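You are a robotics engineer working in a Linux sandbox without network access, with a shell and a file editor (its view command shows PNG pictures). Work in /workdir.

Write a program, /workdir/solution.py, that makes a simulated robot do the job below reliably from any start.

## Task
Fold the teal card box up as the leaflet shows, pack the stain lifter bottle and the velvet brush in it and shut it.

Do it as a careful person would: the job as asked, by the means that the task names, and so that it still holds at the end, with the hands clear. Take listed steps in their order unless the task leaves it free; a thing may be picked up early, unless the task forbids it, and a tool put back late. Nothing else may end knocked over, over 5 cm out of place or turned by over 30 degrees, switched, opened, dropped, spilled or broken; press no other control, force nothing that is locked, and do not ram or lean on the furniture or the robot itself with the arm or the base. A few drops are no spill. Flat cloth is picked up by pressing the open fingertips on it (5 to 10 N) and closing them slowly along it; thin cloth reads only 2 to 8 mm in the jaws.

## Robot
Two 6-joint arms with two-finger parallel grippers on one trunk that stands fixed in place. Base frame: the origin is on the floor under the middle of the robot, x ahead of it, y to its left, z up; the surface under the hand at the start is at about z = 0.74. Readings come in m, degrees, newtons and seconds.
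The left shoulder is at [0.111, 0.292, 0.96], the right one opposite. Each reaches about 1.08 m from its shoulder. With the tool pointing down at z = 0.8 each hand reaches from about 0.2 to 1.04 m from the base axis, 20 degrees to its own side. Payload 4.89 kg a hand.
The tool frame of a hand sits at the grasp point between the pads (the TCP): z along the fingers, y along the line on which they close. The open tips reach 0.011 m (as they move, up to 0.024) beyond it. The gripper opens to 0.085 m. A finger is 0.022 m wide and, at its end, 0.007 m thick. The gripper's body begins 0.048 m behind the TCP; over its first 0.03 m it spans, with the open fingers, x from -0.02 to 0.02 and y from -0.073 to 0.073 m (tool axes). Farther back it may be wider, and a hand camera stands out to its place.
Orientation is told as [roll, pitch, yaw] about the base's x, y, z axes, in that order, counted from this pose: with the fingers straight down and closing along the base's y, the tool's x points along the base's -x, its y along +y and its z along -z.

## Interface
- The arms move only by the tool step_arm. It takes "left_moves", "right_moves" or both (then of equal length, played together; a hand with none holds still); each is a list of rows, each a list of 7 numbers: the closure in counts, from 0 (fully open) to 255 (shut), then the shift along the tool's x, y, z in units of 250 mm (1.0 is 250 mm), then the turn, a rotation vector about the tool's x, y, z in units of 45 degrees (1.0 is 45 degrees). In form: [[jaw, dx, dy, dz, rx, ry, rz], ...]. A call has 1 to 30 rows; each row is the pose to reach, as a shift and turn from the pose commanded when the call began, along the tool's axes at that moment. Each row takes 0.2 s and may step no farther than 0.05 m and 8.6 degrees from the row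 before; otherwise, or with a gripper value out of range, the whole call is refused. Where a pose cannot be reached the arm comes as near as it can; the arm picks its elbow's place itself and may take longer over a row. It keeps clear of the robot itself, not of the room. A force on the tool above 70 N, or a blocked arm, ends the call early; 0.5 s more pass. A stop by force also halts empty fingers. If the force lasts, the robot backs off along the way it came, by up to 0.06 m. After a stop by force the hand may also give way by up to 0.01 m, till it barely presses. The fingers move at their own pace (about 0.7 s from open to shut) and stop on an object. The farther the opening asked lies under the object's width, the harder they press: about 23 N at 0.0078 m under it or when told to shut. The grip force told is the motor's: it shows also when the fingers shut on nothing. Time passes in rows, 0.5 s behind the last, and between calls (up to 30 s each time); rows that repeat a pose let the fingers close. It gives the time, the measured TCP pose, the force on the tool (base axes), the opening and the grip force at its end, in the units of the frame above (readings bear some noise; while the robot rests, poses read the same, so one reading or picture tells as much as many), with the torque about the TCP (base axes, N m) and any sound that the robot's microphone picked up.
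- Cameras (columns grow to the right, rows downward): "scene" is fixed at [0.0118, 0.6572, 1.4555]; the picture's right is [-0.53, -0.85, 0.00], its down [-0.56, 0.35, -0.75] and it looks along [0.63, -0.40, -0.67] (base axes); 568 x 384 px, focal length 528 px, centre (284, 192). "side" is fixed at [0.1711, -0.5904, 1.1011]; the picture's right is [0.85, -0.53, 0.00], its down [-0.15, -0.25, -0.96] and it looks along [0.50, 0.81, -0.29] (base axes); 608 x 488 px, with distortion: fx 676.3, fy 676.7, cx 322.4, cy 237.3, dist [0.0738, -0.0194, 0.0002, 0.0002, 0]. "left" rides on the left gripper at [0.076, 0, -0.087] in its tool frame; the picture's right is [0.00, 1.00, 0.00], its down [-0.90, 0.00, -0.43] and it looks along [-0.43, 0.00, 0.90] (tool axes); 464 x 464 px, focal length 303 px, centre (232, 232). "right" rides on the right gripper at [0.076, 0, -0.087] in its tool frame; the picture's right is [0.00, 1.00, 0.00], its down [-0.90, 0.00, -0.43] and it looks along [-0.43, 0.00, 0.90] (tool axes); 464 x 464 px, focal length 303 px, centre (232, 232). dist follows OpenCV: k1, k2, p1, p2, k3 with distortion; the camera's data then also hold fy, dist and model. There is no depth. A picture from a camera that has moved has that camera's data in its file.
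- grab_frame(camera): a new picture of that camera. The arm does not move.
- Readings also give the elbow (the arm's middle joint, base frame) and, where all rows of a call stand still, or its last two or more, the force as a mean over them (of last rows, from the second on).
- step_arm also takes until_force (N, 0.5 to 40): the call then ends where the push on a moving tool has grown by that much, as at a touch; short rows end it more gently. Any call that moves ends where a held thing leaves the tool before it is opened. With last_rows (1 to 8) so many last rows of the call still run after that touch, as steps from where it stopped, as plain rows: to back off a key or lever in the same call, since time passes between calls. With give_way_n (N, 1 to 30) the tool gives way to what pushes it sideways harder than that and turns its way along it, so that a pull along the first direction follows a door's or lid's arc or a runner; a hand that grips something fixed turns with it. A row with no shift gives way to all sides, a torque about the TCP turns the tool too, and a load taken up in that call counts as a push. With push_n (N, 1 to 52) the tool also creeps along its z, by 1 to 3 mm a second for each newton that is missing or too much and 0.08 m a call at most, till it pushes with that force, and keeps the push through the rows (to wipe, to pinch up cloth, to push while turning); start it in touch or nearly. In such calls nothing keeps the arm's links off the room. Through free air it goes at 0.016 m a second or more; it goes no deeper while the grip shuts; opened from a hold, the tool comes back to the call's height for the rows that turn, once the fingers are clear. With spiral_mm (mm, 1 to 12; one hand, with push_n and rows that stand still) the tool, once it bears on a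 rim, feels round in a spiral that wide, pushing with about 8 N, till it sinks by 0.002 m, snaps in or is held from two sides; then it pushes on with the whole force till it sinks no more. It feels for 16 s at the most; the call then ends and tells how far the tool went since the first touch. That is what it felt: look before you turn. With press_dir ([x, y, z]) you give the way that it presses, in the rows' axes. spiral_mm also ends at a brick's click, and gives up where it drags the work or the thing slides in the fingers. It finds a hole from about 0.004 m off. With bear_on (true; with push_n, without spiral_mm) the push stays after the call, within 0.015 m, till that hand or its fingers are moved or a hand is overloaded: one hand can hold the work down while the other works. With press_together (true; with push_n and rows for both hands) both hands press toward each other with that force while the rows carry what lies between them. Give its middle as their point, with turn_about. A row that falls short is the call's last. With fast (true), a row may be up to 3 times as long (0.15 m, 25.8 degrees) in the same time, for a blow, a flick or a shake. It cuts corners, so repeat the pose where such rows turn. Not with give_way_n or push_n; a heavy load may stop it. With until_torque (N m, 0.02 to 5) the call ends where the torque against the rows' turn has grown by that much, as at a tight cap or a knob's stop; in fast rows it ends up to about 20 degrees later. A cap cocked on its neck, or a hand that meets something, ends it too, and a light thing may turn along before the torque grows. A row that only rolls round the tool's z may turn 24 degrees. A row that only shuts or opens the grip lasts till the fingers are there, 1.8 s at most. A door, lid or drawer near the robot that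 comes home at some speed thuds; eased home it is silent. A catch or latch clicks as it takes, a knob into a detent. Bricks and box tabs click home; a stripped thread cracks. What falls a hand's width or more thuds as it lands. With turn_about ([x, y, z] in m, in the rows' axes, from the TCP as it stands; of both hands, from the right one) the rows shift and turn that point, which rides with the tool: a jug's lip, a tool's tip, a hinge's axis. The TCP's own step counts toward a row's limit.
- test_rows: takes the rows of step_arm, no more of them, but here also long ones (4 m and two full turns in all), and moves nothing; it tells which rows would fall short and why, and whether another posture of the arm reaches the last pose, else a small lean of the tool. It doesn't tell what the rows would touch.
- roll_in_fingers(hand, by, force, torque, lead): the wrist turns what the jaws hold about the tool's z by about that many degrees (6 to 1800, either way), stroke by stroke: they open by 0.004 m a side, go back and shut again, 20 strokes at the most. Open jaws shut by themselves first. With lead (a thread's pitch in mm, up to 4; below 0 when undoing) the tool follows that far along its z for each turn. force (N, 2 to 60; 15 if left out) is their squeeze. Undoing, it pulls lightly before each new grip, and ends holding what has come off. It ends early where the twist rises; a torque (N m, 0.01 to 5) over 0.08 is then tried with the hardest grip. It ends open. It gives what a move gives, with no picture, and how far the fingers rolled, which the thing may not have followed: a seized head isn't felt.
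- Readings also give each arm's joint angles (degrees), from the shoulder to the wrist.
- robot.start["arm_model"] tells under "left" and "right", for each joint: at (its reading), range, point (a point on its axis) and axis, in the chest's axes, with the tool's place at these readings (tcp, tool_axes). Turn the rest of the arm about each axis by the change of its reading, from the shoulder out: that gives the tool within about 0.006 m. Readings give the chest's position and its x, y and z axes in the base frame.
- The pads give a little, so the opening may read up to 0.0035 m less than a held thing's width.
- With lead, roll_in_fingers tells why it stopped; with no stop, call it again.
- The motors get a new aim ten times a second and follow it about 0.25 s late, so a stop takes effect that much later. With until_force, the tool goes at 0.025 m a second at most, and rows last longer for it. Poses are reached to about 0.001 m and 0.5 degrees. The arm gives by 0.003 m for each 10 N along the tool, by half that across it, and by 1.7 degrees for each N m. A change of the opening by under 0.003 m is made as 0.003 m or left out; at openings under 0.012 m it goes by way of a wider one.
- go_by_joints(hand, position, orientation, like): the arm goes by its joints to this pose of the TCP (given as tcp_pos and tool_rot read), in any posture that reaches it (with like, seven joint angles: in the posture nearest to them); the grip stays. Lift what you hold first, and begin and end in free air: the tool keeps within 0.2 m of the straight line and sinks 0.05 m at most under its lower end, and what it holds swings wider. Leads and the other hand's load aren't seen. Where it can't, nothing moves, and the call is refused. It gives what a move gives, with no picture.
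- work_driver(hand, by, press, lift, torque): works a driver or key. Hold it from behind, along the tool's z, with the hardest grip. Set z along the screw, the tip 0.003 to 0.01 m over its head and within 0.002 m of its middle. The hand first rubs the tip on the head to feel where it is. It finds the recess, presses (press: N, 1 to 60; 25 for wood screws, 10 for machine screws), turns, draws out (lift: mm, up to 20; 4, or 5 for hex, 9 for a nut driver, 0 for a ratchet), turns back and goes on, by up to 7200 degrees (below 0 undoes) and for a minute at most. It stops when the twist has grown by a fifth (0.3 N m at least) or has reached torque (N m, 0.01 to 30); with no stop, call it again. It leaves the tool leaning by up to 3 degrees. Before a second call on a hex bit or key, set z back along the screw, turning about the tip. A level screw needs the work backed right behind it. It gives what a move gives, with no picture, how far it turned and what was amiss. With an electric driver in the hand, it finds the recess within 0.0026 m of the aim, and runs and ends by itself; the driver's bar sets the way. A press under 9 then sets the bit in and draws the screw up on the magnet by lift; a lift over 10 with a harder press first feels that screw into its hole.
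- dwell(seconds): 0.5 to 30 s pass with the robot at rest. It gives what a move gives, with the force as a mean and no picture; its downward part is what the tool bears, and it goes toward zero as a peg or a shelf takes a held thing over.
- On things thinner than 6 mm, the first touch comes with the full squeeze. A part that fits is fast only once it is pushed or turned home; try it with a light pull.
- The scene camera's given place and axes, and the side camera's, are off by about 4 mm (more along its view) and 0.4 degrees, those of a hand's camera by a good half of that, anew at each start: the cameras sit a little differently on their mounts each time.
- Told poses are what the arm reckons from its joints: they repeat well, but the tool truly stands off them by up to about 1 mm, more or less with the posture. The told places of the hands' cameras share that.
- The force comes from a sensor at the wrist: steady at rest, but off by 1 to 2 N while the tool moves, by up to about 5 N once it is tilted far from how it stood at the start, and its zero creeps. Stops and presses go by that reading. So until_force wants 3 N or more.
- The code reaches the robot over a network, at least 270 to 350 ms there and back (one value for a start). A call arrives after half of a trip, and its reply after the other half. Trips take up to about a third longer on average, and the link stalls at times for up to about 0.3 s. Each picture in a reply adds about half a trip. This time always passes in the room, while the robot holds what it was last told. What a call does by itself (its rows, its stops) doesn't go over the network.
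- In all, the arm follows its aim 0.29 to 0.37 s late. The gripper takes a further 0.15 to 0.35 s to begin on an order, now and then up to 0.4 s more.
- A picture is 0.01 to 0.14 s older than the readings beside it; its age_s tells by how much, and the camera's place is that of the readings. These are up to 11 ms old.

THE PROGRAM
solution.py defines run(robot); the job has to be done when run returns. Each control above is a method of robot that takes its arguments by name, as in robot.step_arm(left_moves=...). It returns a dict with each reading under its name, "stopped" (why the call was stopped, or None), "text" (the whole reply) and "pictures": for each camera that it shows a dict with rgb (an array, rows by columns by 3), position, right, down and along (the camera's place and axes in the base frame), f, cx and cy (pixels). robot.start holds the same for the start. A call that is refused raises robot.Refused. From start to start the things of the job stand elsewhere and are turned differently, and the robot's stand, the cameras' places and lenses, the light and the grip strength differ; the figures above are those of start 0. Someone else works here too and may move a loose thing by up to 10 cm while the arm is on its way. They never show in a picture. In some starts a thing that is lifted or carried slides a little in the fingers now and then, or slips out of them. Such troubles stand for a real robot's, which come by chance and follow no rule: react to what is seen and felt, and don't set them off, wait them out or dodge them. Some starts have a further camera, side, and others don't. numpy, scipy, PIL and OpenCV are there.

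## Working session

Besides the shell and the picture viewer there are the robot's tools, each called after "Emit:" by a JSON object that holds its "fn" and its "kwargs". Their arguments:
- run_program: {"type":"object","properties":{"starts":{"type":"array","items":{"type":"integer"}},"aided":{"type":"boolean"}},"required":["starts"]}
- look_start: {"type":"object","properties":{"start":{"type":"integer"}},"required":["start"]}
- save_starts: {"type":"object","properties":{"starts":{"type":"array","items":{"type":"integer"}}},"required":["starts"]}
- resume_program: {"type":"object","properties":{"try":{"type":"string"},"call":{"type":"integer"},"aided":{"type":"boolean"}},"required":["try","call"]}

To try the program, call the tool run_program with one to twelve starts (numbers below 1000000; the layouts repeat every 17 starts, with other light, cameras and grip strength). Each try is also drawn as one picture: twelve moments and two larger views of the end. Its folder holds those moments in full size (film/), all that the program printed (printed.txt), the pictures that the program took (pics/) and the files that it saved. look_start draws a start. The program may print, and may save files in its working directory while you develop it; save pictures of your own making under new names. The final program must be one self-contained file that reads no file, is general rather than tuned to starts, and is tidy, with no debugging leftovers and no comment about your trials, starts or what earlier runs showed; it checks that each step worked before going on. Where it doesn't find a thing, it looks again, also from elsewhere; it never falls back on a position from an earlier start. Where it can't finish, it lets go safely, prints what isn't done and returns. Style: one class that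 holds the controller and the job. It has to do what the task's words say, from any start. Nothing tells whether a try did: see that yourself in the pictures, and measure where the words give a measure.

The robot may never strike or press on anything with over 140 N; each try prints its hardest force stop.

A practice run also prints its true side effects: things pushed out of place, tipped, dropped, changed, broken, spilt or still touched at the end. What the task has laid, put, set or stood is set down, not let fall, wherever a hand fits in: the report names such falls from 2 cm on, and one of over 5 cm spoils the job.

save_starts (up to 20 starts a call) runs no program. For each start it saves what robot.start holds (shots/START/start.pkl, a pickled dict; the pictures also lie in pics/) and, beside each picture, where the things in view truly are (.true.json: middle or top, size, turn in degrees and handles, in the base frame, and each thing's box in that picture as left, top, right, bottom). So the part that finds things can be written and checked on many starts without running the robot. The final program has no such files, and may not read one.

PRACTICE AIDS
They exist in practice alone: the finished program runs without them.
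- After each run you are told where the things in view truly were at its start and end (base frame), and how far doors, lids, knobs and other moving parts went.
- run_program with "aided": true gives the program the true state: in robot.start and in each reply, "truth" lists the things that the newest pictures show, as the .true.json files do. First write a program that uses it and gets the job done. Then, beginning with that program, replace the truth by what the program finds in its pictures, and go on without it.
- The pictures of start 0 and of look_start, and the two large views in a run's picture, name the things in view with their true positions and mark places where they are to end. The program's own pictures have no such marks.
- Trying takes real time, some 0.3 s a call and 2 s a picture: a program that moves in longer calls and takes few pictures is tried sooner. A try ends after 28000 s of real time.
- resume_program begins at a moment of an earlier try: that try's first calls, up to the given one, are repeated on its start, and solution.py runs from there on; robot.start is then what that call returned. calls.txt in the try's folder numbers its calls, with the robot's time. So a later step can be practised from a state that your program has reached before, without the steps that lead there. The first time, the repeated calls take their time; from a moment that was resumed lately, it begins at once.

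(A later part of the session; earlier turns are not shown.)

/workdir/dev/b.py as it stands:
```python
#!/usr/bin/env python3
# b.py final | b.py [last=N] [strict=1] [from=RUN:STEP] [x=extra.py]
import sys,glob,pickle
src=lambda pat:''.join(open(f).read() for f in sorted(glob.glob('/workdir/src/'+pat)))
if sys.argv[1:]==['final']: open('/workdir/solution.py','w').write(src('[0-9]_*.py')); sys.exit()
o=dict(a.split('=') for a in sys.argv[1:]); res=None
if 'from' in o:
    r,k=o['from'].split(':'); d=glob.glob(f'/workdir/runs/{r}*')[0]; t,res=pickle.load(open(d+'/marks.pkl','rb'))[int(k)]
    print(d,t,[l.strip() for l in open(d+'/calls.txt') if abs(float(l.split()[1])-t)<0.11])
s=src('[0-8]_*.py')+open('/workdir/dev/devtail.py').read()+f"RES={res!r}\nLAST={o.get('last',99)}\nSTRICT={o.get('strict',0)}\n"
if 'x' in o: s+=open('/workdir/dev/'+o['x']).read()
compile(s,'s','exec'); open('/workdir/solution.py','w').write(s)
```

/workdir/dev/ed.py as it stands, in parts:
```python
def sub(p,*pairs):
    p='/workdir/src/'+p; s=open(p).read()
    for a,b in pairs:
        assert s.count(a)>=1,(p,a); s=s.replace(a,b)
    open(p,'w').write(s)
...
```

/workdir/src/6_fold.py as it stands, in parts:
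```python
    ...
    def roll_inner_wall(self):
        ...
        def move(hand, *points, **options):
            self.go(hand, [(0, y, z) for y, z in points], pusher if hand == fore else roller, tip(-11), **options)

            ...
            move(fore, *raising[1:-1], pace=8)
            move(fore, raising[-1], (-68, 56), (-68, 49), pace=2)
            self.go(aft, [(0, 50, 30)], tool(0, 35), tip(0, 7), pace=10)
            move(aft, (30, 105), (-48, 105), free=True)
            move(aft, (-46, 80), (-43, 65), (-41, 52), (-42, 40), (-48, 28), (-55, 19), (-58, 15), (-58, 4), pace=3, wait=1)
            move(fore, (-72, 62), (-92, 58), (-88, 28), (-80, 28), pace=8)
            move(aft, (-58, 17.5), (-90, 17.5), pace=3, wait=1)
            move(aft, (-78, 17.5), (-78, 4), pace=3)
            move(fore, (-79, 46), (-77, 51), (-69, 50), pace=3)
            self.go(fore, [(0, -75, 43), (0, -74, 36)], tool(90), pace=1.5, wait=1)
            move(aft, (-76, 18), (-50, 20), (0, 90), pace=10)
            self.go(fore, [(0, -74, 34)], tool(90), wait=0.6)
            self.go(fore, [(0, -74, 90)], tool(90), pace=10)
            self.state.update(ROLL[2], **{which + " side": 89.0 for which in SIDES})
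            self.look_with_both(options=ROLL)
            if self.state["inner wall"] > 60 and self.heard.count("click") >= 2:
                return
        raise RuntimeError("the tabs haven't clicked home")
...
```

```bash
cd /workdir && cat src/3_vision.py src/4_room.py
```

```text
    # ------------------------------------------------------------------ pictures

    def photo(self, hand):
        """A picture from a hand's camera. Its label is 1 on teal card, -1 on the room and 0 on the robot."""
        picture = self.robot.grab_frame(camera=hand)["pictures"][hand]
        view = {"hand": hand, "place": 1000 * vec(*picture["position"]), "f": picture["f"],
                "axes": np.array([picture["right"], picture["down"], picture["along"]], float),
                "centre": vec(picture["cx"], picture["cy"]) - 0.5, "rgb": picture["rgb"].astype(np.float32)}
        clear = np.ones(view["rgb"].shape[:2], np.uint8)
        place, axes = self.measured(hand)
        half, end = self.gap(hand) / 2, tip(gap=max(self.gap(hand), 9.7))[2]
        finger = (12, half - 2, end), (12, half + 9, end), (14, half + 18, end - 40), (14, half - 2, end - 45)
        links = (10, half, end - 43), (10, half + 33, end - 43), (10, 74, -60), (18, half - 8, -62)
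        palm = (16, 0, -48), (16, 40, -48), (30, 40, -70), (30, 0, -70)
        for part, side in product((finger, links, palm), (-1, 1)):
            corners = vec(*[(x * wide, side * y, z) for x in (-1, 1) for wide, y, z in part])
            cv2.fillConvexPoly(clear, cv2.convexHull(np.int32(self.project(view, corners @ axes.T + place))), 0)
        red, green, _ = cv2.split(cv2.GaussianBlur(view["rgb"], (0, 0), 0.8))
        card, room = green > 1.3 * red + 6, (green < 1.05 * red) & (red > 75)
        view.update(clear=clear.astype(np.float32), teal=green - red, label=(card.astype(np.float32) - room) * clear)
        return view

    def camera(self, view, state=None):
        """Place and axes of a view's camera, with the errors of its mount and arm taken out."""
        hand = view["hand"]
        axes = Rotation.from_rotvec(self.error(hand, "tilt", state), degrees=True).as_matrix() @ view["axes"]
        return view["place"] + self.error(hand, "mount", state) @ view["axes"] + self.error(hand, "arm", state), axes

    def project(self, view, points, state=None):
        place, axes = self.camera(view, state)
        local = (points - place) @ axes.T
        return view["centre"] + view["f"] * local[..., :2] / np.maximum(local[..., 2:], 5)

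    @staticmethod
    def sample(image, pixels):
        """An image's values at a two-dimensional array of pixels; 0 outside it."""
        return cv2.remap(image, pixels.astype(np.float32), None, cv2.INTER_LINEAR)

    # ------------------------------------------------------------------ finding the box

    def placed(self, state):
        """For each panel, the matrix and shift that take its flat points to the base frame."""
        origin, basis = self.frame(state)
        rock, pivot = turn(X, -state["rocked"] * state["back wall"]), vec(0, 79.1, CARD / 2)
        out = {None: (basis @ rock, origin + basis @ (pivot - rock @ pivot))}
        for name, (parent, crease, way, _) in PANELS.items():
            axes, shift = out[parent]
            fold, pivot = turn((way[1], -way[0], 0), state.get(name, 0)), vec(*crease, CARD / 2)
            out[name] = axes @ fold, shift + axes @ (pivot - fold @ pivot)
        return out

    def faces(self, view, state):
        """For each panel, the corners (on the flat blank) and pixels of the face that the camera sees."""
        eye, placed, out = self.camera(view, state)[0], self.placed(state), {}
        for name, (*_, corners) in PANELS.items():
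            axes, shift = placed[name]
            flat = np.c_[corners, np.full(len(corners), CARD * (axes[:, 2] @ (eye - shift) > CARD / 2))]
            out[name] = flat, self.project(view, flat @ axes.T + shift, state)
        return out

    def silhouette(self, view, state):
        mask = np.zeros(view["label"].shape, np.float32)
        for _, pixels in self.faces(view, state).values():
            cv2.fillPoly(mask, [np.round(8 * pixels).astype(np.int32)], 1, shift=3)
        return mask

    def agreement(self, views, state):
        """Teal pixels less pixels of the room that the box would cover."""
        return sum(float((self.silhouette(view, state) * view["label"]).sum()) for view in views)

    def search(self, views, reach, swing):
        """Shift and turn the box, as it is folded, to where it covers the most teal."""
        placed, points = self.placed(self.state), []
        grid = np.mgrid[-135:140:18, -178:314:18].reshape(2, -1).T
        for name, (*_, corners) in PANELS.items():
            inside = [(*p, CARD) for p in grid.tolist() if cv2.pointPolygonTest(np.float32(corners), p, False) > 0]
            points += [placed[name][0] @ p + placed[name][1] for p in inside]
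        for step, reach, swing in ((10, reach, swing), (3, 9, 4.5)):
            origin, best = self.frame()[0], (-np.inf,)
            shifts = np.mgrid[-reach:reach + 1:step, -reach:reach + 1:step, 0:1].reshape(3, -1).T
            for angle in np.arange(-swing, swing + 1, step / 2):
                turned = (points - origin) @ turn(Z, angle).T + origin
                score = sum(self.sample(view["label"], self.project(view, turned + shifts[:, None])).sum(1)
                            for view in views)
                if score.max() > best[0]:
                    best = score.max(), shifts[score.argmax()], angle, turned
            _, shift, angle, turned = best
            points = turned + shift
            self.state.update(x=origin[0] + shift[0], y=origin[1] + shift[1], yaw=self.state["yaw"] + angle)

    def scan(self, views, options):
        """Adopt the set of crease angles that agrees best with the pictures, leaning to the expected one."""
        self.state.update(max(options, key=lambda angles: self.agreement(views, {**self.state, **angles})
                              - 6 * sum(abs(angle - self.state[name]) for name, angle in angles.items())))

    def edges(self, view, band):
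        """Match points of the box's outline with teal edges at most band pixels away.

        Gives for each match its panel's number, its place on the flat blank, the outward normal in the
        picture and the edge's pixel; and the number of outline points that lay in clear view.
        """
        owners, points, normals = [], [], []
        for number, (flat, corners) in enumerate(self.faces(view, self.state).values()):
            sense = np.sign(cv2.contourArea(np.float32(corners), True))
            for a, b, along in zip(flat, np.roll(flat, -1, 0), np.roll(corners, -1, 0) - corners):
                count = int(min(np.linalg.norm(b - a) / 3, np.linalg.norm(along) / 5))
                owners += [number] * count
                points += list(np.linspace(a, b, count + 2)[1:-1])
                normals += [sense * vec(along[1], -along[0]) / (np.linalg.norm(along) + 1e-9)] * count
        owners, points, normals = np.array(owners), np.array(points), np.array(normals)
        pixels = self.project(view, self.on_box(owners, points, self.state))
        offsets = np.arange(-band - 3, band + 3.1, 0.5)
        lines = pixels[:, None] + offsets[:, None] * normals[:, None]
        covered, kind = self.sample(self.silhouette(view, self.state), lines), self.sample(view["label"], lines)
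        usable = ((covered[:, (offsets > 2) & (offsets < 6)].max(1) < 0.5) & (covered[:, offsets == -3][:, 0] > 0.5)
                  & (self.sample(view["clear"], lines)[:, abs(offsets) < 5].min(1) > 0.9))
        teal = self.sample(view["teal"], lines)
        drop = (teal[:, 5:-7] - teal[:, 7:-5]) * (kind[:, :-12] > 0.5) * (kind[:, 12:] < -0.5)
        inner = offsets[6:-6]
        peak = np.argmax(drop * (1 - 0.3 * abs(inner) / band), 1)
        height = drop[np.arange(len(drop)), peak]
        weight = np.maximum(drop - 0.5 * height[:, None], 0) * (abs(inner - inner[peak][:, None]) < 2.1)
        found = usable & (height > 3.5)
        targets = pixels[found] + ((weight @ inner)[found] / weight.sum(1)[found])[:, None] * normals[found]
        telling = (abs(kind[:, abs(offsets) == 4]) > 0.5).all(1)
        return owners[found], points[found], normals[found], targets, int((found | usable & telling).sum())

    def on_box(self, owners, points, state):
        """Points of the flat blank, each with its panel's number, in the base frame."""
        axes, shifts = map(np.array, zip(*map(self.placed(state).get, PANELS)))
        return np.einsum("nij,nj->ni", axes[owners], points) + shifts[owners]

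    def fit(self, views, spread, bands=(14, 9, 5, 3, 3)):
        """Fit the entries of the state named in spread (each with its likely error) to the teal edges.

        Returns for each view how many points of the outline lie on an edge, and how many are in clear view.
        """
        keys, scale = list(spread), vec(*spread.values())
        prior = values = vec(*[self.state.get(key, 0) for key in keys])

        def misses(matches, trial):
            state = {**self.state, **dict(zip(keys, trial))}
            return np.concatenate([((self.project(view, self.on_box(owners, points, state), state) - targets) * normals).sum(1)
                                   for view, (owners, points, normals, targets, _) in zip(views, matches)])

        for band in bands:
            matches = [self.edges(view, band) for view in views]
            miss, step = misses(matches, values), np.zeros(len(keys))
            slope = np.stack([(misses(matches, values + 0.01 * unit) - miss) / 0.01 for unit in np.eye(len(keys))], 1)
            for _ in range(6):
                weight = 0.3 / (1 + ((miss + slope @ step) / (band / 2.5)) ** 2) ** 2
                step = -np.linalg.solve(slope.T @ (weight[:, None] * slope) + np.diag(scale ** -2.0),
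                                        slope.T @ (weight * miss) + (values - prior) / scale ** 2)
            values = values + step
            self.state.update(zip(keys, values))
        close = np.split(abs(miss + slope @ step) < 2.5, np.cumsum([len(match[0]) for match in matches]))
        return np.array([(hits.sum(), match[4]) for hits, match in zip(close, matches)])

    def locate(self, *doubtful, hands=HANDS, options=({},)):
        """Bring the box's place and angles up to date from new pictures, and return those.

        The doubtful creases may be at any angle; options are sets of angles of which one holds.
        """
        views, before = [self.photo(hand) for hand in hands], dict(self.state)
        ways = [before["rocked"], 1 - before["rocked"]] if before["back wall"] > 5 else [before["rocked"]]
        for (reach, swing), rocked in product(((0, 0), (20, 5), (130, 40)), ways):
            self.state = {**before, "rocked": rocked}
            if reach:
                self.search(views, reach, swing)
            self.scan(views, options)
            for name in doubtful:
                self.scan(views, [{name: angle} for angle in (self.state[name], *range(0, 131, 5))])
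            spread = {name: 10 if name in doubtful else 4 for name in PANELS if name in doubtful or self.state[name] != 0}
            hits, seen = self.fit(views, {"x": 6, "y": 6, "yaw": 2, **spread}).sum(0)
            if hits > max(0.7 * seen, 30):
                return views
        self.state = before
        raise RuntimeError("the box doesn't look as expected")

    # ------------------------------------------------------------------ the table and the things on it

    def footprint(self, corners, state=None):
        """An outline in the box frame as x and y in the base frame."""
        origin, basis = self.frame(state)
        return origin[:2] + np.array(corners, float) @ basis[:2, :2].T

    @staticmethod
    def cells(*outlines, grow=0):
        """The cells of ROOM that lie within grow of any of the outlines."""
        inside = np.zeros(ROOM.shape[:2], np.uint8)
        for outline in outlines:
            cv2.fillPoly(inside, [np.round((outline - ROOM[0, 0]) / CELL)[:, ::-1].astype(np.int32)], 1)
        return CELL * distance_transform_edt(inside == 0) <= grow

    def from_above(self, view, height):
        """A view on a level plane over ROOM: its colours, their yellowness against the table's, a weight."""
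        points = np.dstack([ROOM, np.full(ROOM.shape[:2], self.state["z"] + height)])
        pixels, sight = self.project(view, points), points - view["place"]
        seen = self.sample(cv2.erode(view["clear"], np.ones((7, 7)), borderValue=0), pixels) > 0.99
        colours = self.sample(view["rgb"], pixels) + 5
        yellow = 1 - colours[..., 2] / colours[..., 1] - self.tint.get(view["hand"], 0)
        return colours, yellow, seen * (300 * abs(sight[..., 2]) / (sight ** 2).sum(-1)) ** 3

    def map_table(self, views):
        """Learn the table's tint in each camera, its front and right edges, and the cells that are free."""
        blank = self.cells(*[self.footprint(panel[3]) for panel in PANELS.values()], grow=6)
        rim = ~blank & self.cells(self.footprint(both_sides((139, -180), (139, 314))), grow=60)
        self.tint, above = {}, []
        for view in views:
            colours, yellow, weight = self.from_above(view, 0)
            red, green, _ = cv2.split(colours)
            warm = (green < 1.05 * red) & (green > 0.62 * red) & (red > 80)
            above.append((view["hand"], yellow, warm, weight * np.where(green > 240, 0.02, 1)))
        for hand in HANDS:
            self.tint[hand] = np.median(np.concatenate(
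                [yellow[rim & warm & (weight > 0.05)] for seer, yellow, warm, weight in above if seer == hand]))
        votes = sum(weight * np.where(warm & (yellow > self.tint[hand] - 0.13), 2, -1)
                    for hand, yellow, warm, weight in above)
        bare = binary_opening((cv2.GaussianBlur(votes, (0, 0), 1.5) > 0) | blank, iterations=3)
        parts = label(bare)[0]
        self.bare = parts == np.bincount(parts[blank & bare]).argmax()
        wood = self.bare & ~blank
        self.edge = vec(np.median(ROOM[wood.argmax(0), 0, 0][wood.any(0)]), np.median(ROOM[0, wood.argmax(1), 1][wood.any(1)]))
        self.bare &= (ROOM > self.edge).all(-1)

    def spot(self, name, views, allowed, strict):
        """The best match for an item's outline among the allowed cells: its middle, its heading and a score.

        strict (0 to 1) is the share of the score that goes by the faintest of the four sides.
        """
        length, width, height, tints, _ = ITEMS[name]
        slopes, tint, alike, total = 0, 0, 0, 1e-3
        for view in views:
            colours, yellow, weight = self.from_above(view, height)
            yellow = np.where(colours[..., 1] > 1.3 * colours[..., 0], 0.15, yellow)
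            level = -yellow / 0.03 if name == "bottle" else np.log(colours.sum(-1)) / 0.025
            slopes = slopes + weight * np.array(np.gradient(cv2.GaussianBlur(level, (0, 0), 1.2)))
            alike = alike + weight * (yellow > tints[0]) * (yellow < tints[1])
            tint, total = tint + weight * yellow, total + weight
        slopes, tint, alike = np.float32(slopes / total), tint / total, cv2.blur(np.float32(alike / total), (11, 11))

        def mean_along(image, middle, way, span, count):
            points = middle + np.linspace(-span, span, count)[:, None] / 2 * way
            return np.mean([np.roll(image, shift, (0, 1)) for shift in np.int32(np.round(-points / CELL))], 0)

        def match(heading):
            along, across = vec(cos(heading), sin(heading)), vec(-sin(heading), cos(heading))
            sides = []
            for normal, depth, way, span in ((along, length, across, width - 22), (across, width, along, length - 26)):
                rise = np.tanh(np.tensordot(np.float32(normal), slopes, 1))
                sides += [-side * mean_along(rise, side * normal * depth / 2, way, span, span // 7 + 1) for side in (-1, 1)]
            body = np.minimum(mean_along(alike, 0, along, length - 40, 4) / 0.9, 1)
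            return ((1 - strict) * np.mean(sides, 0) + strict * np.min(sides, 0)) * body * allowed

        rough = max(range(0, 180, 6), key=lambda angle: match(angle).max())
        angles = rough + np.arange(-9, 9.1, 1.5)
        scores = np.array([match(angle) for angle in angles])
        near = np.linalg.norm(ROOM - ROOM[np.unravel_index(scores.argmax(), scores.shape)[1:]], axis=-1) < 12
        weights = np.maximum(scores[:, near] - 0.8 * scores.max(), 1e-9)
        middle, heading = np.average(ROOM[near], 0, weights.sum(0)), np.average(angles, weights=weights.sum(1))
        if name == "bottle":
            along = vec(cos(heading), sin(heading))
            ahead, behind = (tint[np.linalg.norm(ROOM - middle - side * 58 * along, axis=-1) < 9].mean() for side in (1, -1))
            middle = middle + 10 * along * (1 if ahead > behind else -1)
        return middle, heading, scores.max()
```

```bash
cd /workdir && cat src/5_prepare.py src/9_tail.py; ls dev; wc -l src/*
```

```text
    def find(self, name, views, near=None, leeway=0):
        """Note where an item lies, if the views show it; a fainter match will do near where it is expected."""
        searches = [(distance_transform_edt(distance_transform_edt(~self.bare) < 25) > 22, 0.5, ITEMS[name][4] - leeway)]
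        if near is not None:
            searches.append((np.linalg.norm(ROOM - near, axis=-1) < 24, 0, 0.66))
        self.items.pop(name, None)
        for allowed, strict, least in searches:
            middle, heading, score = self.spot(name, views, allowed, strict)
            if score > least:
                self.items[name] = middle, heading
                return True
        return False

    def look_over(self, shift=(0, 0)):
        """Pictures from high over the table, with the fingers open and shut so that they hide different parts."""
        for hand in HANDS:
            self.withdraw(hand, 250)
        views = []
        for opening in (OPEN, 0):
            self.opening = dict.fromkeys(HANDS, opening)
            self.play({hand: [(vec(550 + shift[0], y + shift[1], TABLE + 320), tool())]
                       for hand, y in zip(HANDS, (580, 20))}, wait=0.6, free=True)
            views += [self.photo(hand) for hand in HANDS]
        return views

    def look_for(self, name):
        """Search the table for an item, gathering pictures from more and more places."""
        views = []
        for shift, leeway in (((0, 0), 0), ((60, -110), 0.03), ((30, 110), 0.08), ((-70, 0), 0.15)):
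            views += self.look_over(shift)
            if self.find(name, views, leeway=leeway):
                return
        raise RuntimeError(f"the {name} isn't to be seen")

    # ------------------------------------------------------------------ getting ready

    def survey(self):
        """Find the blank, calibrate both cameras on it, feel the table's height and map what lies about."""
        for shift in ((0, 0), (0, -150), (0, 150)):
            views = self.look_over(shift)
            plane = np.dstack([ROOM, np.full(ROOM.shape[:2], TABLE)])
            parts = label(sum(self.sample(view["label"], self.project(view, plane)) for view in views) > 0.5)[0]
            largest = parts == np.argmax(np.r_[0, np.bincount(parts.ravel())[1:]])
            if parts.any() and largest.sum() * CELL ** 2 > 50000:
                break
        else:
            raise RuntimeError("the blank isn't to be seen")
        middle = ROOM[largest].mean(0)
        self.state = {**FLAT, "x": middle[0], "y": middle[1]}
        self.search(views, 110, 180)
        self.mirror = 1 if cos(self.state["yaw"]) > 0 else -1
        self.aft, self.fore = HANDS[::self.mirror]
        for yaw in (-90, 90):
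            self.play({hand: [(vec(min(middle[0], 620), middle[1] + side * 175, TABLE + 200), tool(yaw))]
                       for hand, side in zip(HANDS, (1, -1))}, free=True)
            views += [self.photo(hand) for hand in HANDS]
        spread = {"x": 10, "y": 10, "yaw": 5}
        for hand in HANDS:
            spread.update({(hand, kind, i): size for kind, size in (("mount", 3), ("tilt", 0.25)) for i in range(3)})
            spread.update({(hand, "arm", i): 1 for i in range(2)})
        rough = dict(self.state)
        if any(hits < 0.75 * seen - 10 for hits, seen in self.fit(views, {**spread, "z": 15})):
            raise RuntimeError("the pictures of the blank don't agree")
        heights = {hand: self.feel_table(hand) for hand in HANDS}
        self.state = {**rough, "z": np.mean(list(heights.values()))}
        self.state.update({(hand, "arm", 2): self.state["z"] - height for hand, height in heights.items()})
        self.fit(views, spread)
        self.map_table(views)
        for name in ITEMS:
            if not self.find(name, views):
                self.look_for(name)

    def own_end(self, hand):
        """Where along the blank a hand presses on it: on the last flat panel at its own end."""
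        return 290 if hand == self.aft else -157 if self.state["inner wall"] < 8 else -10

    def feel_table(self, hand):
        """The table's height as this arm tells it."""
        y = self.own_end(hand)
        self.hover(hand, (0, y, 18), tool())
        if not self.go(hand, [(0, y, -12)], tool(), pace=2.5, until_force=4):
            raise RuntimeError("the table isn't where it was seen")
        self.go(hand, [self.where(hand) - 2.5 * Z], tool(), wait=0.4)
        height = self.state["z"] + self.where(hand)[2] - 2.3
        self.go(hand, [(0, y, 150)], tool(), free=True)
        return height

    def outline(self, middle, heading, length=118, width=44):
        """Corners of a rectangle on the table."""
        return middle + np.array(both_sides((length / 2, -width / 2), (length / 2, width / 2))) @ turn(Z, heading)[:2, :2].T

    def clearance(self, taken):
        """A function that gives the distance of base points from the cells taken, below 0 among them."""
        field = CELL * (distance_transform_edt(~taken) - distance_transform_edt(taken))
        return lambda points: map_coordinates(field, np.moveaxis((points - ROOM[0, 0]) / CELL, -1, 0), order=1, mode="nearest")

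    def standing(self):
        """The cells of things that must stay where they are."""
        loose = self.cells(*[self.outline(*place) for place in self.items.values()], grow=14)
        return binary_opening(~self.bare & ~loose & (ROOM > self.edge + 12).all(-1), iterations=6)

    def plan(self):
        """The nearest place for the blank that leaves both arms reach and room; it stays if that is nearly as good."""
        now = vec(self.state["x"], self.state["y"], (self.state["yaw"] + 90) % 180 - 90)
        options = np.vstack([now, np.mgrid[540:721:6, -240:241:10, -15:16:3].reshape(3, -1).T + (0, now[1], 0)])
        along = self.mirror * np.stack([-sin(options[:, 2]), cos(options[:, 2])], 1)
        out = np.stack([cos(options[:, 2]), sin(options[:, 2])], 1)

        def spots(points):
            points = np.array(points, float)
            return options[:, None, :2] + points[:, :1] * out[:, None] + points[:, 1:2] * along[:, None]

        def excess(hand, x, y, z, lean=0):
            tips = np.c_[spots([(x, y)])[:, 0], np.full(len(options), self.state["z"] + z)]
            return np.maximum(self.stretch(hand, tips, np.c_[-sin(lean) * along, np.full(len(options), -cos(lean))]) - SPAN, 0)

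        rim = np.concatenate([np.linspace(a, b, 4) for a, b in zip(ZONE, np.roll(ZONE, 1, 0))])
        room = self.clearance(self.standing())(spots(rim)).min(1)
        footing = (spots(FOOTHOLDS) - self.edge).min((1, 2))
        cost = 0.03 * np.linalg.norm(options[:, :2] - now[:2], axis=1) + 0.1 * abs(options[:, 2] - now[2])
        cost[1:] += 2.5
        cost += 0.2 * abs(options[:, 2]) + 3 * np.maximum(abs(options[:, 2]) - 15, 0)
        cost += sum(0.3 * np.maximum(22 - margin, 0) + 4 * np.maximum(6 - margin, 0) for margin in (room, footing))
        cost += 3 * (excess(self.fore, 157, -10, 85) + excess(self.fore, 0, 165, 85, -25) + excess(self.aft, 0, -85, 15, 35)
                     + excess(self.aft, 0, 2, 200, 30) + excess(self.aft, -87, 160, 130, 10)
                     + np.minimum(excess(self.fore, 145, 200, 85), excess(self.aft, 136, 118, 85)))
        for place in self.items.values():
            margin = self.clearance(self.cells(self.outline(*place)))(spots(rim)).min(1)
            offset = place[0] - options[:, :2]
            within = (abs((offset * out).sum(1)) < 140) & (abs((offset * along).sum(1) - 65) < 250)
            cost += np.where(within | (margin < 8), 22, 0.2 * np.maximum(20 - margin, 0))
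        x, y, yaw = options[cost.argmin()]
        return {**self.state, "x": x, "y": y, "yaw": self.state["yaw"] + yaw - now[2]}

    def between(self, goal, share):
        return {**self.state, **{key: self.state[key] + share * (goal[key] - self.state[key]) for key in ("x", "y", "yaw")}}

    def make_room(self):
        """Put aside what lies in the way and drag the blank to its working place with a finger of each hand."""
        def move(heights, state=None, **options):
            self.play({hand: self.poses(hand, [(0, self.own_end(hand), z) for z in heights], tool(), state=state)
                       for hand in HANDS}, **options)

        self.look_with_both()
        for _ in range(10):
            goal = self.plan()
            blank = [self.footprint(panel[3], self.between(goal, share))
                     for panel in PANELS.values() for share in np.linspace(0, 1, 6)]
            needed = self.cells(self.footprint(ZONE, goal), *blank)
            for name, place in list(self.items.items()):
                if (needed & self.cells(self.outline(*place), grow=2)).any():
                    self.put_aside(name, needed)
                    self.look_with_both()
            distance = np.linalg.norm(self.footprint(ZONE, goal) - self.footprint(ZONE), axis=1).max()
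            if distance < 3:
                self.workplace = self.frame()[0]
                return
            move([85, 14], free=True)
            move([-2], pace=5)
            aim = self.between(goal, min(1.25 * distance + 3, 150) / distance)
            for share in np.linspace(0, 1, 4)[1:]:
                move([-2], self.between(aim, share), pace=9)
            move([170], aim, free=True)
            self.state = self.between(aim, 0.65)
            self.locate()
        raise RuntimeError("the blank doesn't come to its place")

    def put_aside(self, name, needed):
        """Lay an item on the nearest free part of the table."""
        middle, heading = self.items[name]
        hand = self.carrier(middle)
        others = self.cells(*[self.outline(*place) for other, place in self.items.items() if other != name])
        room, apart = self.clearance(self.standing() | others), self.clearance(needed)
        options = ROOM[::5, ::5].reshape(-1, 2)
        tips = np.c_[options, np.full(len(options), self.state["z"] + 130)]
        base = 0.03 * np.linalg.norm(options - middle, axis=1) + np.maximum(self.stretch(hand, tips, -Z) - SPAN + 20, 0)
        best = (np.inf,)
        for way in range(0, 180, 15):
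            ends = self.outline((0, 0), way)
            body = options[:, None] + np.concatenate([ends, (ends + np.roll(ends, 1, 0)) / 2])
            fingers = options[:, None] + self.outline((0, 0), way, 30, 110)
            cost = base + 0.02 * abs((way - heading + 90) % 180 - 90)
            for margin, wanted in ((room(body).min(1), 25), (room(fingers).min(1), 20), (apart(body).min(1), 20),
                                   ((body - self.edge).min((1, 2)) + 10, 25)):
                cost = cost + 0.3 * np.maximum(wanted - margin, 0) + 3 * np.maximum(6 - margin, 0)
            best = min(best, (cost.min(), cost.argmin(), way))
        self.carry(name, hand, options[best[1]], best[2], 0, [45])
        self.items[name] = options[best[1]], best[2]

    # ------------------------------------------------------------------ carrying the items

    def carrier(self, *places):
        """The hand that reaches these places best without going far onto the other's side."""
        tips = np.c_[places, np.full(len(places), self.state["z"] + 100)]
        across = {"left": 120 - tips[:, 1].min(), "right": tips[:, 1].max() - 400}
        return min(HANDS, key=lambda hand: 3 * max(self.stretch(hand, tips, -Z).max() - SPAN + 30, 0) + across[hand])

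    def stand_by(self, hand):
        """Take a hand out of the other's way."""
        self.withdraw(hand, 205)
        self.play({hand: [(vec(470, 680 if hand == "left" else -250, TABLE + 300), tool())]}, free=True)

    def grips(self, hand, middle, heading, target, way, height):
        """Tool axes for taking an item and for laying it down; a lean along the item adds reach."""
        best = (np.inf,)
        for lean in (0, -15, 15, -30, 30):
            for flip_taken, flip_laid in np.ndindex(2, 2):
                taken = tool(heading + 180 * flip_taken) @ turn(Y, lean)
                laid = tool(way + 180 * flip_laid) @ turn(Y, lean)
                cost = 0.5 * abs(lean) + 20 * max(-taken[0, 2], 0)
                for place, axes, z in ((middle, taken, max(height, 130)), (target, laid, height)):
                    yaw = abs(self.split(axes)[3])
                    cost += 0.05 * yaw + 3 * max(yaw - 108, 0)
                    cost += 3 * max(self.stretch(hand, vec(*place, self.state["z"] + z), axes[:, 2]) - SPAN, 0)
                if cost < best[0]:
                    best = cost, taken, laid, tip(gap=40) + 11 * abs(np.tan(np.radians(lean))) * Z
        return best[1:]

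    def carry(self, name, hand, target, way, floor, heights):
        """Take an item and lay it at target, heading way, on a floor of that height.

        heights are those of the fingertips at evenly spaced points of the way.
        """
        width, table = ITEMS[name][1], self.state["z"]
        spare = 28
        for _ in range(8):
            lost = name not in self.items
            if lost:
                self.look_for(name)
            self.stand_by(HANDS[hand == "left"])
            middle, heading = self.items[name]
            taken, laid, point = self.grips(hand, middle, heading, target, way, max(heights))

            def over(place, z, axes=taken):
                return self.pose(hand, vec(*place, table + z), axes, point)

            self.opening[hand] = width + spare
            self.withdraw(hand, max(*heights, 130))
            self.play({hand: [over(middle, max(*heights, 130)), over(middle, 130)]}, free=True)
            if not self.find(name, [self.photo(hand)], middle):
                if not lost:
                    continue
                self.items[name] = middle, heading
            swing = (self.items[name][1] - heading + 90) % 180 - 90
            if np.linalg.norm(self.items[name][0] - middle) > 15 or abs(swing) > 10:
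                continue
            middle, taken = self.items[name][0], turn(Z, swing) @ taken
            self.play({hand: [over(middle, 58, taken)]}, pace=25, free=True)
            if self.play({hand: [over(middle, 4, taken)]}, until_force=6):
                spare = 12
                continue
            self.grip(hand, 0)
            if abs(self.gap(hand) - width) < 5:
                break
            self.grip(hand, width + spare)
        else:
            raise RuntimeError(f"the {name} can't be taken")
        self.held = hand
        del self.items[name]
        shares = np.linspace(0, 1, max(len(heights), 2))
        blend = self.rows((vec(0, 0, 0), taken), [(vec(len(shares) * 20, 0, 0), laid)], 1)
        track = [over(middle + share * (target - middle), z, blend[int(share * (len(blend) - 1))][1])
                 for share, z in zip(shares, np.resize(heights, len(shares)))]
        self.play({hand: [over(middle, 20, taken)]}, pace=8)
        self.play({hand: track}, pace=25, free=True)
        if abs(self.gap(hand) - width) > 5:
            raise RuntimeError(f"the {name} slipped out of the fingers")
        self.play({hand: [over(target, floor + 3, laid)]}, until_force=6)
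        if self.where(hand, point)[2] > floor + 16:
            raise RuntimeError(f"the {name} doesn't go down")
        self.grip(hand, width + 9)
        self.held = None
        self.play({hand: [over(target, floor + 35, laid), over(target, 130, laid)]}, pace=20, free=True)


def run(robot):
    BoxPacker(robot).run()
L
a.png
b.png
b.py
devtail.py
drift.py
e1.py
e10.py
e11.py
e12.py
e13.py
e14.py
e15.py
e16.py
e17.py
e18.py
e19.py
e2.py
e20.py
e21.py
e22.py
e23.py
e3.py
e4.py
e5.py
e6.py
e7.py
e8.py
e9.py
ed.py
geom.py
gm.py
lib.py
lk.py
m_left.png
m_right.png
m_scene.png
m_side.png
mk.py
mo.py
mont.py
off.py
ortho.py
plan_view.py
re_.py
s1.py
sum.py
t1.py
t10.py
t11.py
t2.py
t3.py
t4.py
t5.py
t6.py
t7.py
t8.py
t9.py
x1.py
x2.py
   93 src/0_head.py
   64 src/1_class.py
  123 src/2_motion.py
  179 src/3_vision.py
   87 src/4_room.py
  274 src/5_prepare.py
  295 src/6_fold.py
    4 src/9_tail.py
 1119 total
```

```bash
cd /workdir && cat $(dev/L)/log.txt | cut -c1-170 | tail -40; cat dev/devtail.py; cat runs/054_start1020/log.txt | cut -c1-150 | sed -n '/== 5/,$p' | head -40
```

```text
== 5 roll the inner wall over till it clicks 274.6 before: [None, None]
   276.0 F [  0.8 -50.4 204.8] f[-0.7 -0.3 -0.3]   
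L0 err [-0.4  2.5 -0.3] [[147, 153]] wt=8(1)  0.1s
   279.1 F [  -1.  -158.5   46.8] f[ 0.1  0.8 -0.4]   
   282.6 F [  0.9 -84.7  63. ] f[-0.5 -2.2 -0.6] fw=91 wt=3 iw=27  
   285.9 F [  0.7 -76.8  57.3] f[-6.2 -1.9 23. ] wt=15 iw=49 nfe=101 ffe=98  
   288.2 B [-1.  43.5 34. ] f[-0.1  0.3  0.2] nfe=104 ffe=101  
   292.9 B [  0.6 -39.1  98. ] f[0.3 0.7 0. ] wt=16 iw=48 ns=84 ffe=102  
   304.0 B [  0.  -48.    8.2] f[-6.5  3.3 29. ] fw=88 wt=93 iw=60 ns=90 nfe=90 fs=90 ffe=90  
   307.0 F [  1.  -92.2  23.9] f[-1.6 -7.4  1.3] fw=91 nfe=92 ffe=92  
   312.2 B [  0.9 -71.6  12.8] f[ 0.2 26.7  4.4] wt=76 iw=105 nfe=90 ffe=90  
   315.2 B [  0.9 -65.9   7.9] f[-4.2  8.4 28.3] wt=80 iw=101 click, click 
   318.7 F [  2.4 -88.8  41.6] f[  1.7 -27.2  -8.2]   
   323.7 F [  3.  -87.7  45.7] f[ -3.9 -43.2  23.9]   
   328.4 B [-0.3  7.9 83.3] f[0.9 0.  0.3] fw=90 iw=99  
   330.3 F [  1.  -73.3  33.7] f[-0.2  0.5  0. ]   
   332.5 F [  0.9 -73.4  89.8] f[-0.4  0.9 -0.4]   
   333.9 B [-0.4  8.8 85.3] f[0.6 0.3 0.2]   
   336.5 B [ -0.2 269.6 204.7] f[-0.4  0.2 -0.1]   
   338.5 F [  0.8   4.9 205.1] f[-0.8  0.7 -0.9]   
L1 err [-0.   2.2 -0.2] [[136, 136], [164, 164]] wt=90(80) iw=90(99)  0.2s


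import pickle,base64,zlib,time,traceback
np.set_printoptions(precision=1,suppress=True,linewidth=220)
_log=open('log.txt','w')
def log(*a): print(*a,file=_log); _log.flush()
TRUE={'front wall':'front wall','wall top':'wall top','inner wall':'inner wall','back wall':'back wall','lid':'lid','flap':'lid flap'}
PIV={'back wall':(0,79.1),'front wall':(0,-79.1),'left side':(-91.4,0),'right side':(91.4,0)}
def short(n): return {'lid':'ld','flap':'fl'}.get(n) or ''.join(w[0] for w in n.split()).replace('fw','fW' if 'wing' in n else 'fw')
class Dev(BoxPacker):
    def __init__(s,robot):
        super().__init__(robot); s.n=0; s.first=0; s.prev={}
        if RES:
            d=pickle.loads(zlib.decompress(base64.b64decode(RES))); s.__dict__.update(d); s.state.setdefault('rocked',0)
        s.marks={}; s.saved=[]; s.spots=[]; s.far={}
        if s.workplace is None and RES: s.workplace=s.frame()[0]
    def truth(s): return {t['name'].replace('teal card box ',''):t for t in s.reply.get('truth',[])}
    def true_state(s):
        T=s.truth(); out={}
        A=[(p,T[n]['pivot'][:2]) for n,p in PIV.items() if n in T]
        if 'front wall' in T and T['front wall']['pivot'][2]>.76: A=[(p,T[n]['pivot'][:2]) for n,p in (('back wall',(0,79.1)),('lid',(0,127)),('lid flap',(0,275.1))) if n in T]; out['rocked']=1
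        elif 'front wall' in T: out['rocked']=0
        if len(A)>=2:
            a=np.array([p for p,_ in A]); b=1000*np.array([q for _,q in A]); u=a-a.mean(0); v=b-b.mean(0)
            yaw=np.degrees(np.arctan2((u[:,0]*v[:,1]-u[:,1]*v[:,0]).sum(),(u*v).sum())); o=b.mean(0)-turn(Z,yaw)[:2,:2]@a.mean(0)
            out.update(x=o[0],y=o[1],yaw=yaw)
        for n in PANELS:
            t=TRUE.get(n)
            if n.split()[0] in SIDES: t=('right ' if SIDES[n.split()[0]]*s.mirror>0 else 'left ')+n.split(' ',1)[1].replace('wing','lid wing')
            if t in T: out[n]=T[t]['now']
        return out
    def offset(s,t):
        if 'x' not in t: return '-'
        return np.r_[s.frame()[1][:2,:2].T@vec(s.state['x']-t['x'],s.state['y']-t['y']),(s.state['yaw']-t['yaw']+180)%360-180]
    def play(s,tracks,*a,**k):
        for h,P in tracks.items():
            for p,r in P: s.far[h]=max(s.far.get(h,(0,)),(round(float(s.stretch(h,p+r@tip(),r[:,2]))),s.reply['time_s']))
        try: return super().play(tracks,*a,**k)
        finally:
            t=s.true_state(); ch=' '.join(f'{short(n)}={t[n]:.0f}' for n in PANELS if n in t and abs(t[n]-s.prev.get(n,0))>1)
            s.prev.update({n:t[n] for n in PANELS if n in t and abs(t[n]-s.prev.get(n,0))>1})
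            for n,q in s.truth().items():
                if n in('velvet brush','stain lifter bottle'):
                    c=1000*np.array(q['centre'])
                    if np.linalg.norm(c-s.prev.get(n,0))>4: ch+=f' {n[-6:]}@{c} y{q["yaw"]} t{q["tilt"]}'; s.prev[n]=c
            log(f"  {s.reply['time_s']:6.1f}",*[f"{'F' if h==s.fore else 'B'} {s.where(h)} f{s.frame()[1].T@s.force(h)}"+(f' g{s.gap(h):.0f}' if s.gap(h)>1 else '') for h in tracks],ch,s.reply.get('heard') or '',(s.reply['stopped'] or '')[:70])
    def fit(s,*a,**k):
        s.q=super().fit(*a,**k); return s.q
    def photo(s,h):
        v=super().photo(h); s.n+=1; return v
    def locate(s,*d,**k):
        before=dict(s.state); t0=time.process_time(); V=[]; ph=s.photo
        s.photo=lambda h:(V.append(ph(h)),V[-1])[1]
        try: return super().locate(*d,**k)
        finally:
            del s.photo
            t=s.true_state(); s.saved.append(dict(kw=k,t=s.reply['time_s'],before=before,after=dict(s.state),true=t,doubt=d,mirror=s.mirror,views=[{**v,'rgb':v['rgb'].astype('u1'),'clear':v['clear'].astype('u1'),'teal':v['teal'].astype('f2'),'label':v['label'].astype('i1')} for v in V]))
            log(f"L{len(s.saved)-1} err",s.offset(t),s.q.tolist(),' '.join(f"{short(n)}={s.state[n]:.0f}"+(f"({t[n]:.0f})" if n in t else '') for n in PANELS if n in d or (n in t and abs(t[n]-s.state[n])>6) or (not t and abs(before[n]-s.state[n])>6)),'R'*s.state['rocked']+'r'*t.get('rocked',0),f'{time.process_time()-t0:.1f}s')
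    def spot(s,name,*a,**k):
        r=super().spot(name,*a,**k); q=[t for n,t in s.truth().items() if n.endswith(name)]
        s.spots.append(dict(name=name,views=[{**v,'rgb':v['rgb'].astype('u1'),'clear':v['clear'].astype('u1'),'teal':0,'label':0} for v in a[0]],allowed=a[1],strict=a[2],state=dict(s.state),tint=dict(s.tint),true=q,r=r,mirror=s.mirror))
        log('spot',name,r[0],round(r[1],1),round(float(r[2]),2),*([r[0]-1000*vec(*q[0]['centre'][:2]),round((r[1]-q[0]['yaw']+90)%180-90,1)] if q else [])); return r
    def map_table(s,views):
        super().map_table(views); log('calib',s.q.tolist(),'z',round(s.state['z'],1),[s.error(h,k).round(1).tolist() for h in HANDS for k in('arm','mount')],s.offset(s.true_state()),'edge',s.edge)
        pickle.dump(([{**v,'rgb':v['rgb'].astype('u1')} for v in views],dict(s.state),s.mirror,s.truth()),open('survey.pkl','wb'))
    def plan(s):
        g=super().plan(); log('plan',vec(s.state['x'],s.state['y'],s.state['yaw']),vec(g['x'],g['y'],g['yaw'])); return g
    def steps_of_job(s):
        def wrap(i,w,f):
            def g():
                keep={k:v for k,v in s.__dict__.items() if k not in('robot','reply','marks','saved','spots')}; keep['first']=i
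                s.marks.setdefault(i,(s.reply['time_s'],base64.b64encode(zlib.compress(pickle.dumps(keep))).decode())); pickle.dump(s.marks,open('marks.pkl','wb'))
                log('==',i,w,s.reply['time_s'],'before:',[s.far.get(h) for h in (s.fore,s.aft)]); s.far={}
                try: f()
                except RuntimeError as e:
                    log('!!',e)
                    if STRICT: raise SystemError(e)
                    raise
            return g
        return [(w,wrap(i,w,f)) for i,(w,f) in enumerate(super().steps_of_job()) if s.first<=i<=LAST]
def run(robot):
    d=CLASS(robot)
    try: d.run()
    except Exception as e: log("" if isinstance(e,SystemError) else traceback.format_exc()[-700:]); print('EXC',e)
    finally: pickle.dump(d.saved,open('looks.pkl','wb')); pickle.dump(d.spots,open('spots.pkl','wb'))
CLASS=Dev
== 5 roll the inner wall over till it clicks 274.6 before: [(742, 240.2), None]
   276.8 F [  0.6 -50.5 204.9] f[-1.4  0.2 -0.4]   
L17 err [-0.5  2.4 -0.2] [[150, 152]] wt=8(1)  0.1s
   279.9 F [  -1.3 -158.    47.1] f[-0.2 -0.1 -0.6]   
   283.3 F [  1.3 -84.4  62.4] f[ 0.6 -3.  -1.1] fw=91 wt=4 iw=28  
   286.7 F [  1.4 -77.1  56.9] f[-6.3 -2.2 25.7] wt=15 iw=49 nfe=102 ffe=99  
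   289.8 B [ 0.4 44.  33.4] f[ 0.5  0.1 -0.1] fw=92 nfe=107 ffe=103  
   293.6 B [ -0.5 -39.8  97.8] f[0.3 1.  0.5] ns=84 nfe=108 ffe=104  
   304.7 B [  1.2 -48.1   8.2] f[-3.6  1.6 27.8] fw=88 wt=75 iw=79 ns=88 nfe=89 fs=88 ffe=89  
   307.9 F [  1.6 -92.2  23.1] f[ 0.4 -6.3 -0.1] fw=90 nfe=92 ffe=92  
   313.2 B [  1.9 -72.1  10.9] f[ 1.1 26.2  0. ] wt=70 iw=110 nfe=90 ffe=90  
   316.0 B [ 1.1  9.6 83.4] f[1.  0.3 0.9] fw=58 wt=43 iw=61 ns=85 nfe=88 fs=84 ffe=88  
   318.5 F [  1.7 -99.7  64.8] f[-0.   0.2 -2. ] fw=53  
   321.2 B [  0.8 269.1 204.7] f[-0.3  0.7  0.3]   
   323.9 F [  1.1 -74.6  54.7] f[-0.4  0.9 -0.1] wt=45 iw=65  
   328.6 F [  0.9 -73.6  48.5] f[-3.3 -4.7 24.3] fw=50 wt=52 iw=71 ns=90 nfe=90 fs=90 ffe=91  
   330.8 F [ -0.5 -73.4  89.8] f[-0.9  1.1 -0.9] wt=43 iw=61 ns=85 fs=84  
   332.2 B [  0.3 268.6 204.7] f[-0.   0.4  0.2]   
   334.2 F [ -0.7   5.7 204.7] f[-1.3  0.  -1.5]   
L18 err [-0.6  1.4 -0. ] [[138, 138], [136, 172]] wt=89(43) iw=90(61)  0.3s
   336.9 F [ -0.1 -26.1 204.3] f[-1.2  1.   0. ]   
   339.3 B [  0.1 268.7 204.9] f[-0.2 -0.   0.6]   
L19 err [-0.4  1.9 -0.1] [[126, 126], [135, 170]] wt=89(43) iw=90(61)  0.2s
   345.2 B [ 0.8 44.1 89.6] f[1.  1.1 0.7]   
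   347.0 B [-0.  44.3 17.9] f[0.2 0.8 0.2]   
   349.4 B [ 0.  44.6  3.6] f[-12.7  -4.7  53.6]   
   351.7 F [  0.5 -26.5 206.6] f[-0.7  0.4 -0.9]   
L20 err [-0.2  1.9 -0.1] [[147, 147]] wt=59(43) iw=38(61)  0.1s
   355.2 F [  -0.3 -158.9   31.2] f[-0.2  0.3 -0.2]   
   358.6 F [ -0.  -89.4  48.5] f[-0.  -1.4 -0.7] fw=89  
   361.9 F [  0.3 -79.   51.5] f[-4.2 -5.4 13.8] fw=91 wt=53 iw=52 nfe=98 ffe=96  
   364.2 B [-0.7 44.8 34.5] f[0.9 0.1 0.4] wt=56 iw=50  
   369.0 B [ -0.6 -37.7  99.2] f[1.1 0.2 0.5] wt=58 nfe=97 fs=85  
   380.0 B [  1.1 -47.8   8.1] f[-5.8  4.4 29.2] wt=64 iw=93 ns=88 nfe=92 fs=88 ffe=92  
   383.0 F [  0.7 -91.4  22.8] f[ 0.1 -5.3 -0.3] fw=88 nfe=90 ffe=90  
   388.2 B [  1.  -72.2   9.8] f[ 1.6 27.4  0.2] fw=90 wt=69 iw=111  
   392.0 B [ 0.1  7.8 83.4] f[ 0.7 -0.1  0.1] fw=58 wt=43 iw=65 ns=85 nfe=88 fs=84 ffe=88  
   395.1 F [  -0.  -100.6   65.7] f[-0.   0.4 -1.4] fw=53  
   397.8 B [  0.3 267.8 204.2] f[-0.4 -0.2 -0.9]   
   399.6 F [ -0.7 -74.5  57. ] f[-0.4  0.2 -1. ]   
```

```bash
cd /workdir && grep -E " (30[0-9]|31[0-9])\.[0-9]" runs/054_start1020/calls.txt | cut -c1-100; cat dev/ed.py
cat > dev/e24.py <<'EOF'
class E(Dev):
    skip=9
    def hold(s,*a):
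        if not s.skip: super().hold(*a)
    def locate(s,*a,**k):
        if not s.skip: return super().locate(*a,**k)
    def play(s,tracks,*a,**k):
        if s.skip:
            s.skip-=1
            for h,P in tracks.items(): s.aim[h]=P[-1]
            return False
        return super().play(tracks,*a,**k)
CLASS=E
EOF
python3 - <<'EOF'
import sys; sys.path.insert(0,'/workdir/dev')
from ed import *
sub('/workdir/src/6_fold.py',("move(fore, (-79, 46), (-77, 51), (-69, 50), pace=3)\n","move(fore, (-80, 48), (-80, 58), (-76, 58), (-70, 53), pace=3)\n"))
EOF
grep -n "(-80, 48)" src/6_fold.py; dev/b.py from=054_start1020:5 last=5 strict=1 x=e24.py
```

```text
123 300.7 s step_arm
124 304.7 s step_arm
125 307.9 s step_arm
126 313.2 s step_arm
127 316.0 s step_arm
128 318.5 s step_arm
def sub(p,*pairs):
    p='/workdir/src/'+p; s=open(p).read()
    for a,b in pairs:
        assert s.count(a)>=1,(p,a); s=s.replace(a,b)
    open(p,'w').write(s)
def between(p,a,b,new):
    p='/workdir/src/'+p; s=open(p).read(); i=s.index(a); j=s.index(b,i+1) if b else len(s); open(p,'w').write(s[:i]+new+s[j:])
/workdir/runs/054_start1020 274.6 ['114 274.6 s step_arm']Traceback (most recent call last):
  File "<stdin>", line 3, in <module>
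  File "/workdir/dev/ed.py", line 2, in sub
    p='/workdir/src/'+p; s=open(p).read()
                           ~~~~^^^
FileNotFoundError: [Errno 2] No such file or directory: '/workdir/src//workdir/src/6_fold.py'
```

```bash
cd /workdir && python3 - <<'EOF'
import sys; sys.path.insert(0,'/workdir/dev')
from ed import *
sub('6_fold.py',("move(fore, (-79, 46), (-77, 51), (-69, 50), pace=3)\n","move(fore, (-80, 48), (-80, 58), (-76, 58), (-70, 53), pace=3)\n"))
EOF
grep -n "(-80, 48)" src/6_fold.py; dev/b.py from=054_start1020:5 last=5 strict=1 x=e24.py
```

```text
166:            move(fore, (-80, 48), (-80, 58), (-76, 58), (-70, 53), pace=3)
/workdir/runs/054_start1020 274.6 ['114 274.6 s step_arm']
```

Emit:
{"fn": "resume_program", "kwargs": {"try": "054_start1020", "call": 126, "aided": true}}

```text
start 1020: the program ran to its end; ended at 341 s after 11 calls; force stops 0; side effects: none; picture: runs/056_start1020/film.png
truly, at the start (base frame, m): teal card box middle [0.65, 0.086, 0.741], turned 17.0 degrees; stain lifter bottle middle [0.695, 0.559, 0.75], turned 1.0 degrees; teal card box inside top [0.65, 0.088, 0.743], turned 17.0 degrees; velvet brush middle [0.54, -0.133, 0.751], turned -81.0 degrees; teal card box lid flap middle [0.564, 0.368, 0.741], turned to 0.0 degrees (shut 90.0, open 0.0); teal card box right lid wing middle [0.691, 0.312, 0.741], turned to 0.0 degrees (shut 90.0, open 0.0); teal card box lid middle [0.591, 0.278, 0.741], turned to 0.0 degrees (shut 90.0, open 0.0); teal card box left front ear middle [0.571, -0.048, 0.741], turned to -0.0 degrees (shut 90.0, open 0.0); scrap tray middle [0.535, 0.715, 0.755], turned -90.0 degrees; teal card box left lid wing middle [0.49, 0.25, 0.741], turned to 0.0 degrees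 (shut 90.0, open 0.0); teal card box inner wall middle [0.696, -0.065, 0.741], turned to 0.0 degrees (shut 90.0, open 0.0); teal card box wall top middle [0.689, -0.039, 0.741], turned to -0.0 degrees (shut 90.0, open 0.0); teal card box right back ear middle [0.731, 0.218, 0.741], turned to 0.0 degrees (shut 90.0, open 0.0); teal card box front wall middle [0.681, -0.013, 0.741], turned to -0.0 degrees (shut 90.0, open 0.0); teal card box left side middle [0.54, 0.052, 0.741], turned to 0.0 degrees (shut 90.0, open 0.0); teal card box back wall middle [0.62, 0.185, 0.741], turned to -0.0 degrees (shut 90.0, open 0.0)
truly, at the end (base frame, m): teal card box middle [0.61, 0.148, 0.742], turned -2.0 degrees; stain lifter bottle middle [0.695, 0.559, 0.75], turned 1.0 degrees; teal card box inside top [0.61, 0.15, 0.743], turned -2.0 degrees; velvet brush middle [0.54, -0.133, 0.751], turned -81.0 degrees; teal card box wall top middle [0.608, 0.072, 0.79], turned to 89.3 degrees (shut 90.0, open 0.0); teal card box inner wall middle [0.608, 0.076, 0.766], turned to 89.9 degrees (shut 90.0, open 0.0); teal card box front wall middle [0.608, 0.069, 0.766], turned to 89.4 degrees (shut 90.0, open 0.0); teal card box right side middle [0.702, 0.146, 0.766], turned to 89.2 degrees (shut 90.0, open 0.0); teal card box left side middle [0.518, 0.151, 0.766], turned to 89.2 degrees (shut 90.0, open 0.0); teal card box left front ear middle [0.545, 0.074, 0.766], turned to 89.6 degrees (shut 90.0, open 0.0); teal card box lid flap middle [0.618, 0.443, 0.742], turned to 0.0 degrees (shut 90.0, open 0.0); teal card box lid middle [0.616, 0.35, 0.741], turned to 0.0 degrees (shut 90.0, open 0.0); teal card box right back ear middle [0.709, 0.248, 0.765], turned to -9.3 degrees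 (shut 90.0, open 0.0); teal card box left back ear middle [0.515, 0.253, 0.765], turned to -13.9 degrees (shut 90.0, open 0.0); teal card box back wall middle [0.613, 0.252, 0.742], turned to -0.0 degrees (shut 90.0, open 0.0); teal card box right lid wing middle [0.721, 0.35, 0.742], turned to 0.1 degrees (shut 90.0, open 0.0)
truly, parts that move: teal card box lid flap turns from 90 (shut) to 0 (open) degrees: 0 at the start, 0 to 0 on the way, 0 at the end; teal card box right lid wing turns from 90 (shut) to 0 (open) degrees: 0 at the start, 0 to 0.1 on the way, 0.1 at the end; teal card box lid turns from 90 (shut) to 0 (open) degrees: 0 at the start, -0.6 to 0 on the way, 0 at the end; teal card box left front ear turns from 90 (shut) to 0 (open) degrees: -0 at the start, -0 to 108.3 on the way, 89.6 at the end; teal card box left lid wing turns from 90 (shut) to 0 (open) degrees: 0 at the start, 0 to 0.1 on the way, 0.1 at the end; teal card box inner wall turns from 90 (shut) to 0 (open) degrees: 0 at the start, 0 to 110.3 on the way, 89.9 at the end; teal card box wall top turns from 90 (shut) to 0 (open) degrees: -0 at the start, -0 to 89.4 on the way, 89.3 at the end; teal card box right back ear turns from 90 (shut) to 0 (open) degrees: 0 at the start, -9.3 to 0 on the way, -9.3 at the end
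The box is folded, packed and shut.
```

```bash
cd /workdir && cat $(dev/L)/log.txt | cut -c1-170 | tail -40
```

```text
== 5 roll the inner wall over till it clicks 313.2 before: [None, None]
   316.2 B [  1.5 -66.4   8.2] f[-5.3  6.3 28.7] fw=90 wt=70 iw=110 ns=88 fs=88  
   320.4 F [  1.6 -81.9  50.3] f[-1.6 -5.2  4.9]   
   325.6 F [  2.6 -77.1  49.9] f[ -5.3 -12.4  30. ] wt=87 iw=93 click, click 
   329.4 B [ 0.8  8.5 83.9] f[1.  1.1 0.2] wt=89 iw=90  
   331.3 F [  3.4 -73.6  50.1] f[-4.6 -4.6 33.4]   
   333.5 F [  2.  -73.7  89.1] f[-0.8  0.8 -0.9] fw=89 nfe=90 ffe=90  
   335.0 B [ 1.1  9.9 85.2] f[0.4 0.  0.2]   
   337.7 B [  0.5 269.2 204.3] f[-0.2 -0.2  0. ]   
   339.6 F [  1.8   4.5 203.6] f[-1.  -0.4 -0.2]   
L0 err [-0.2  1.8 -0.2] [[122, 123], [156, 157]]   0.3s
```

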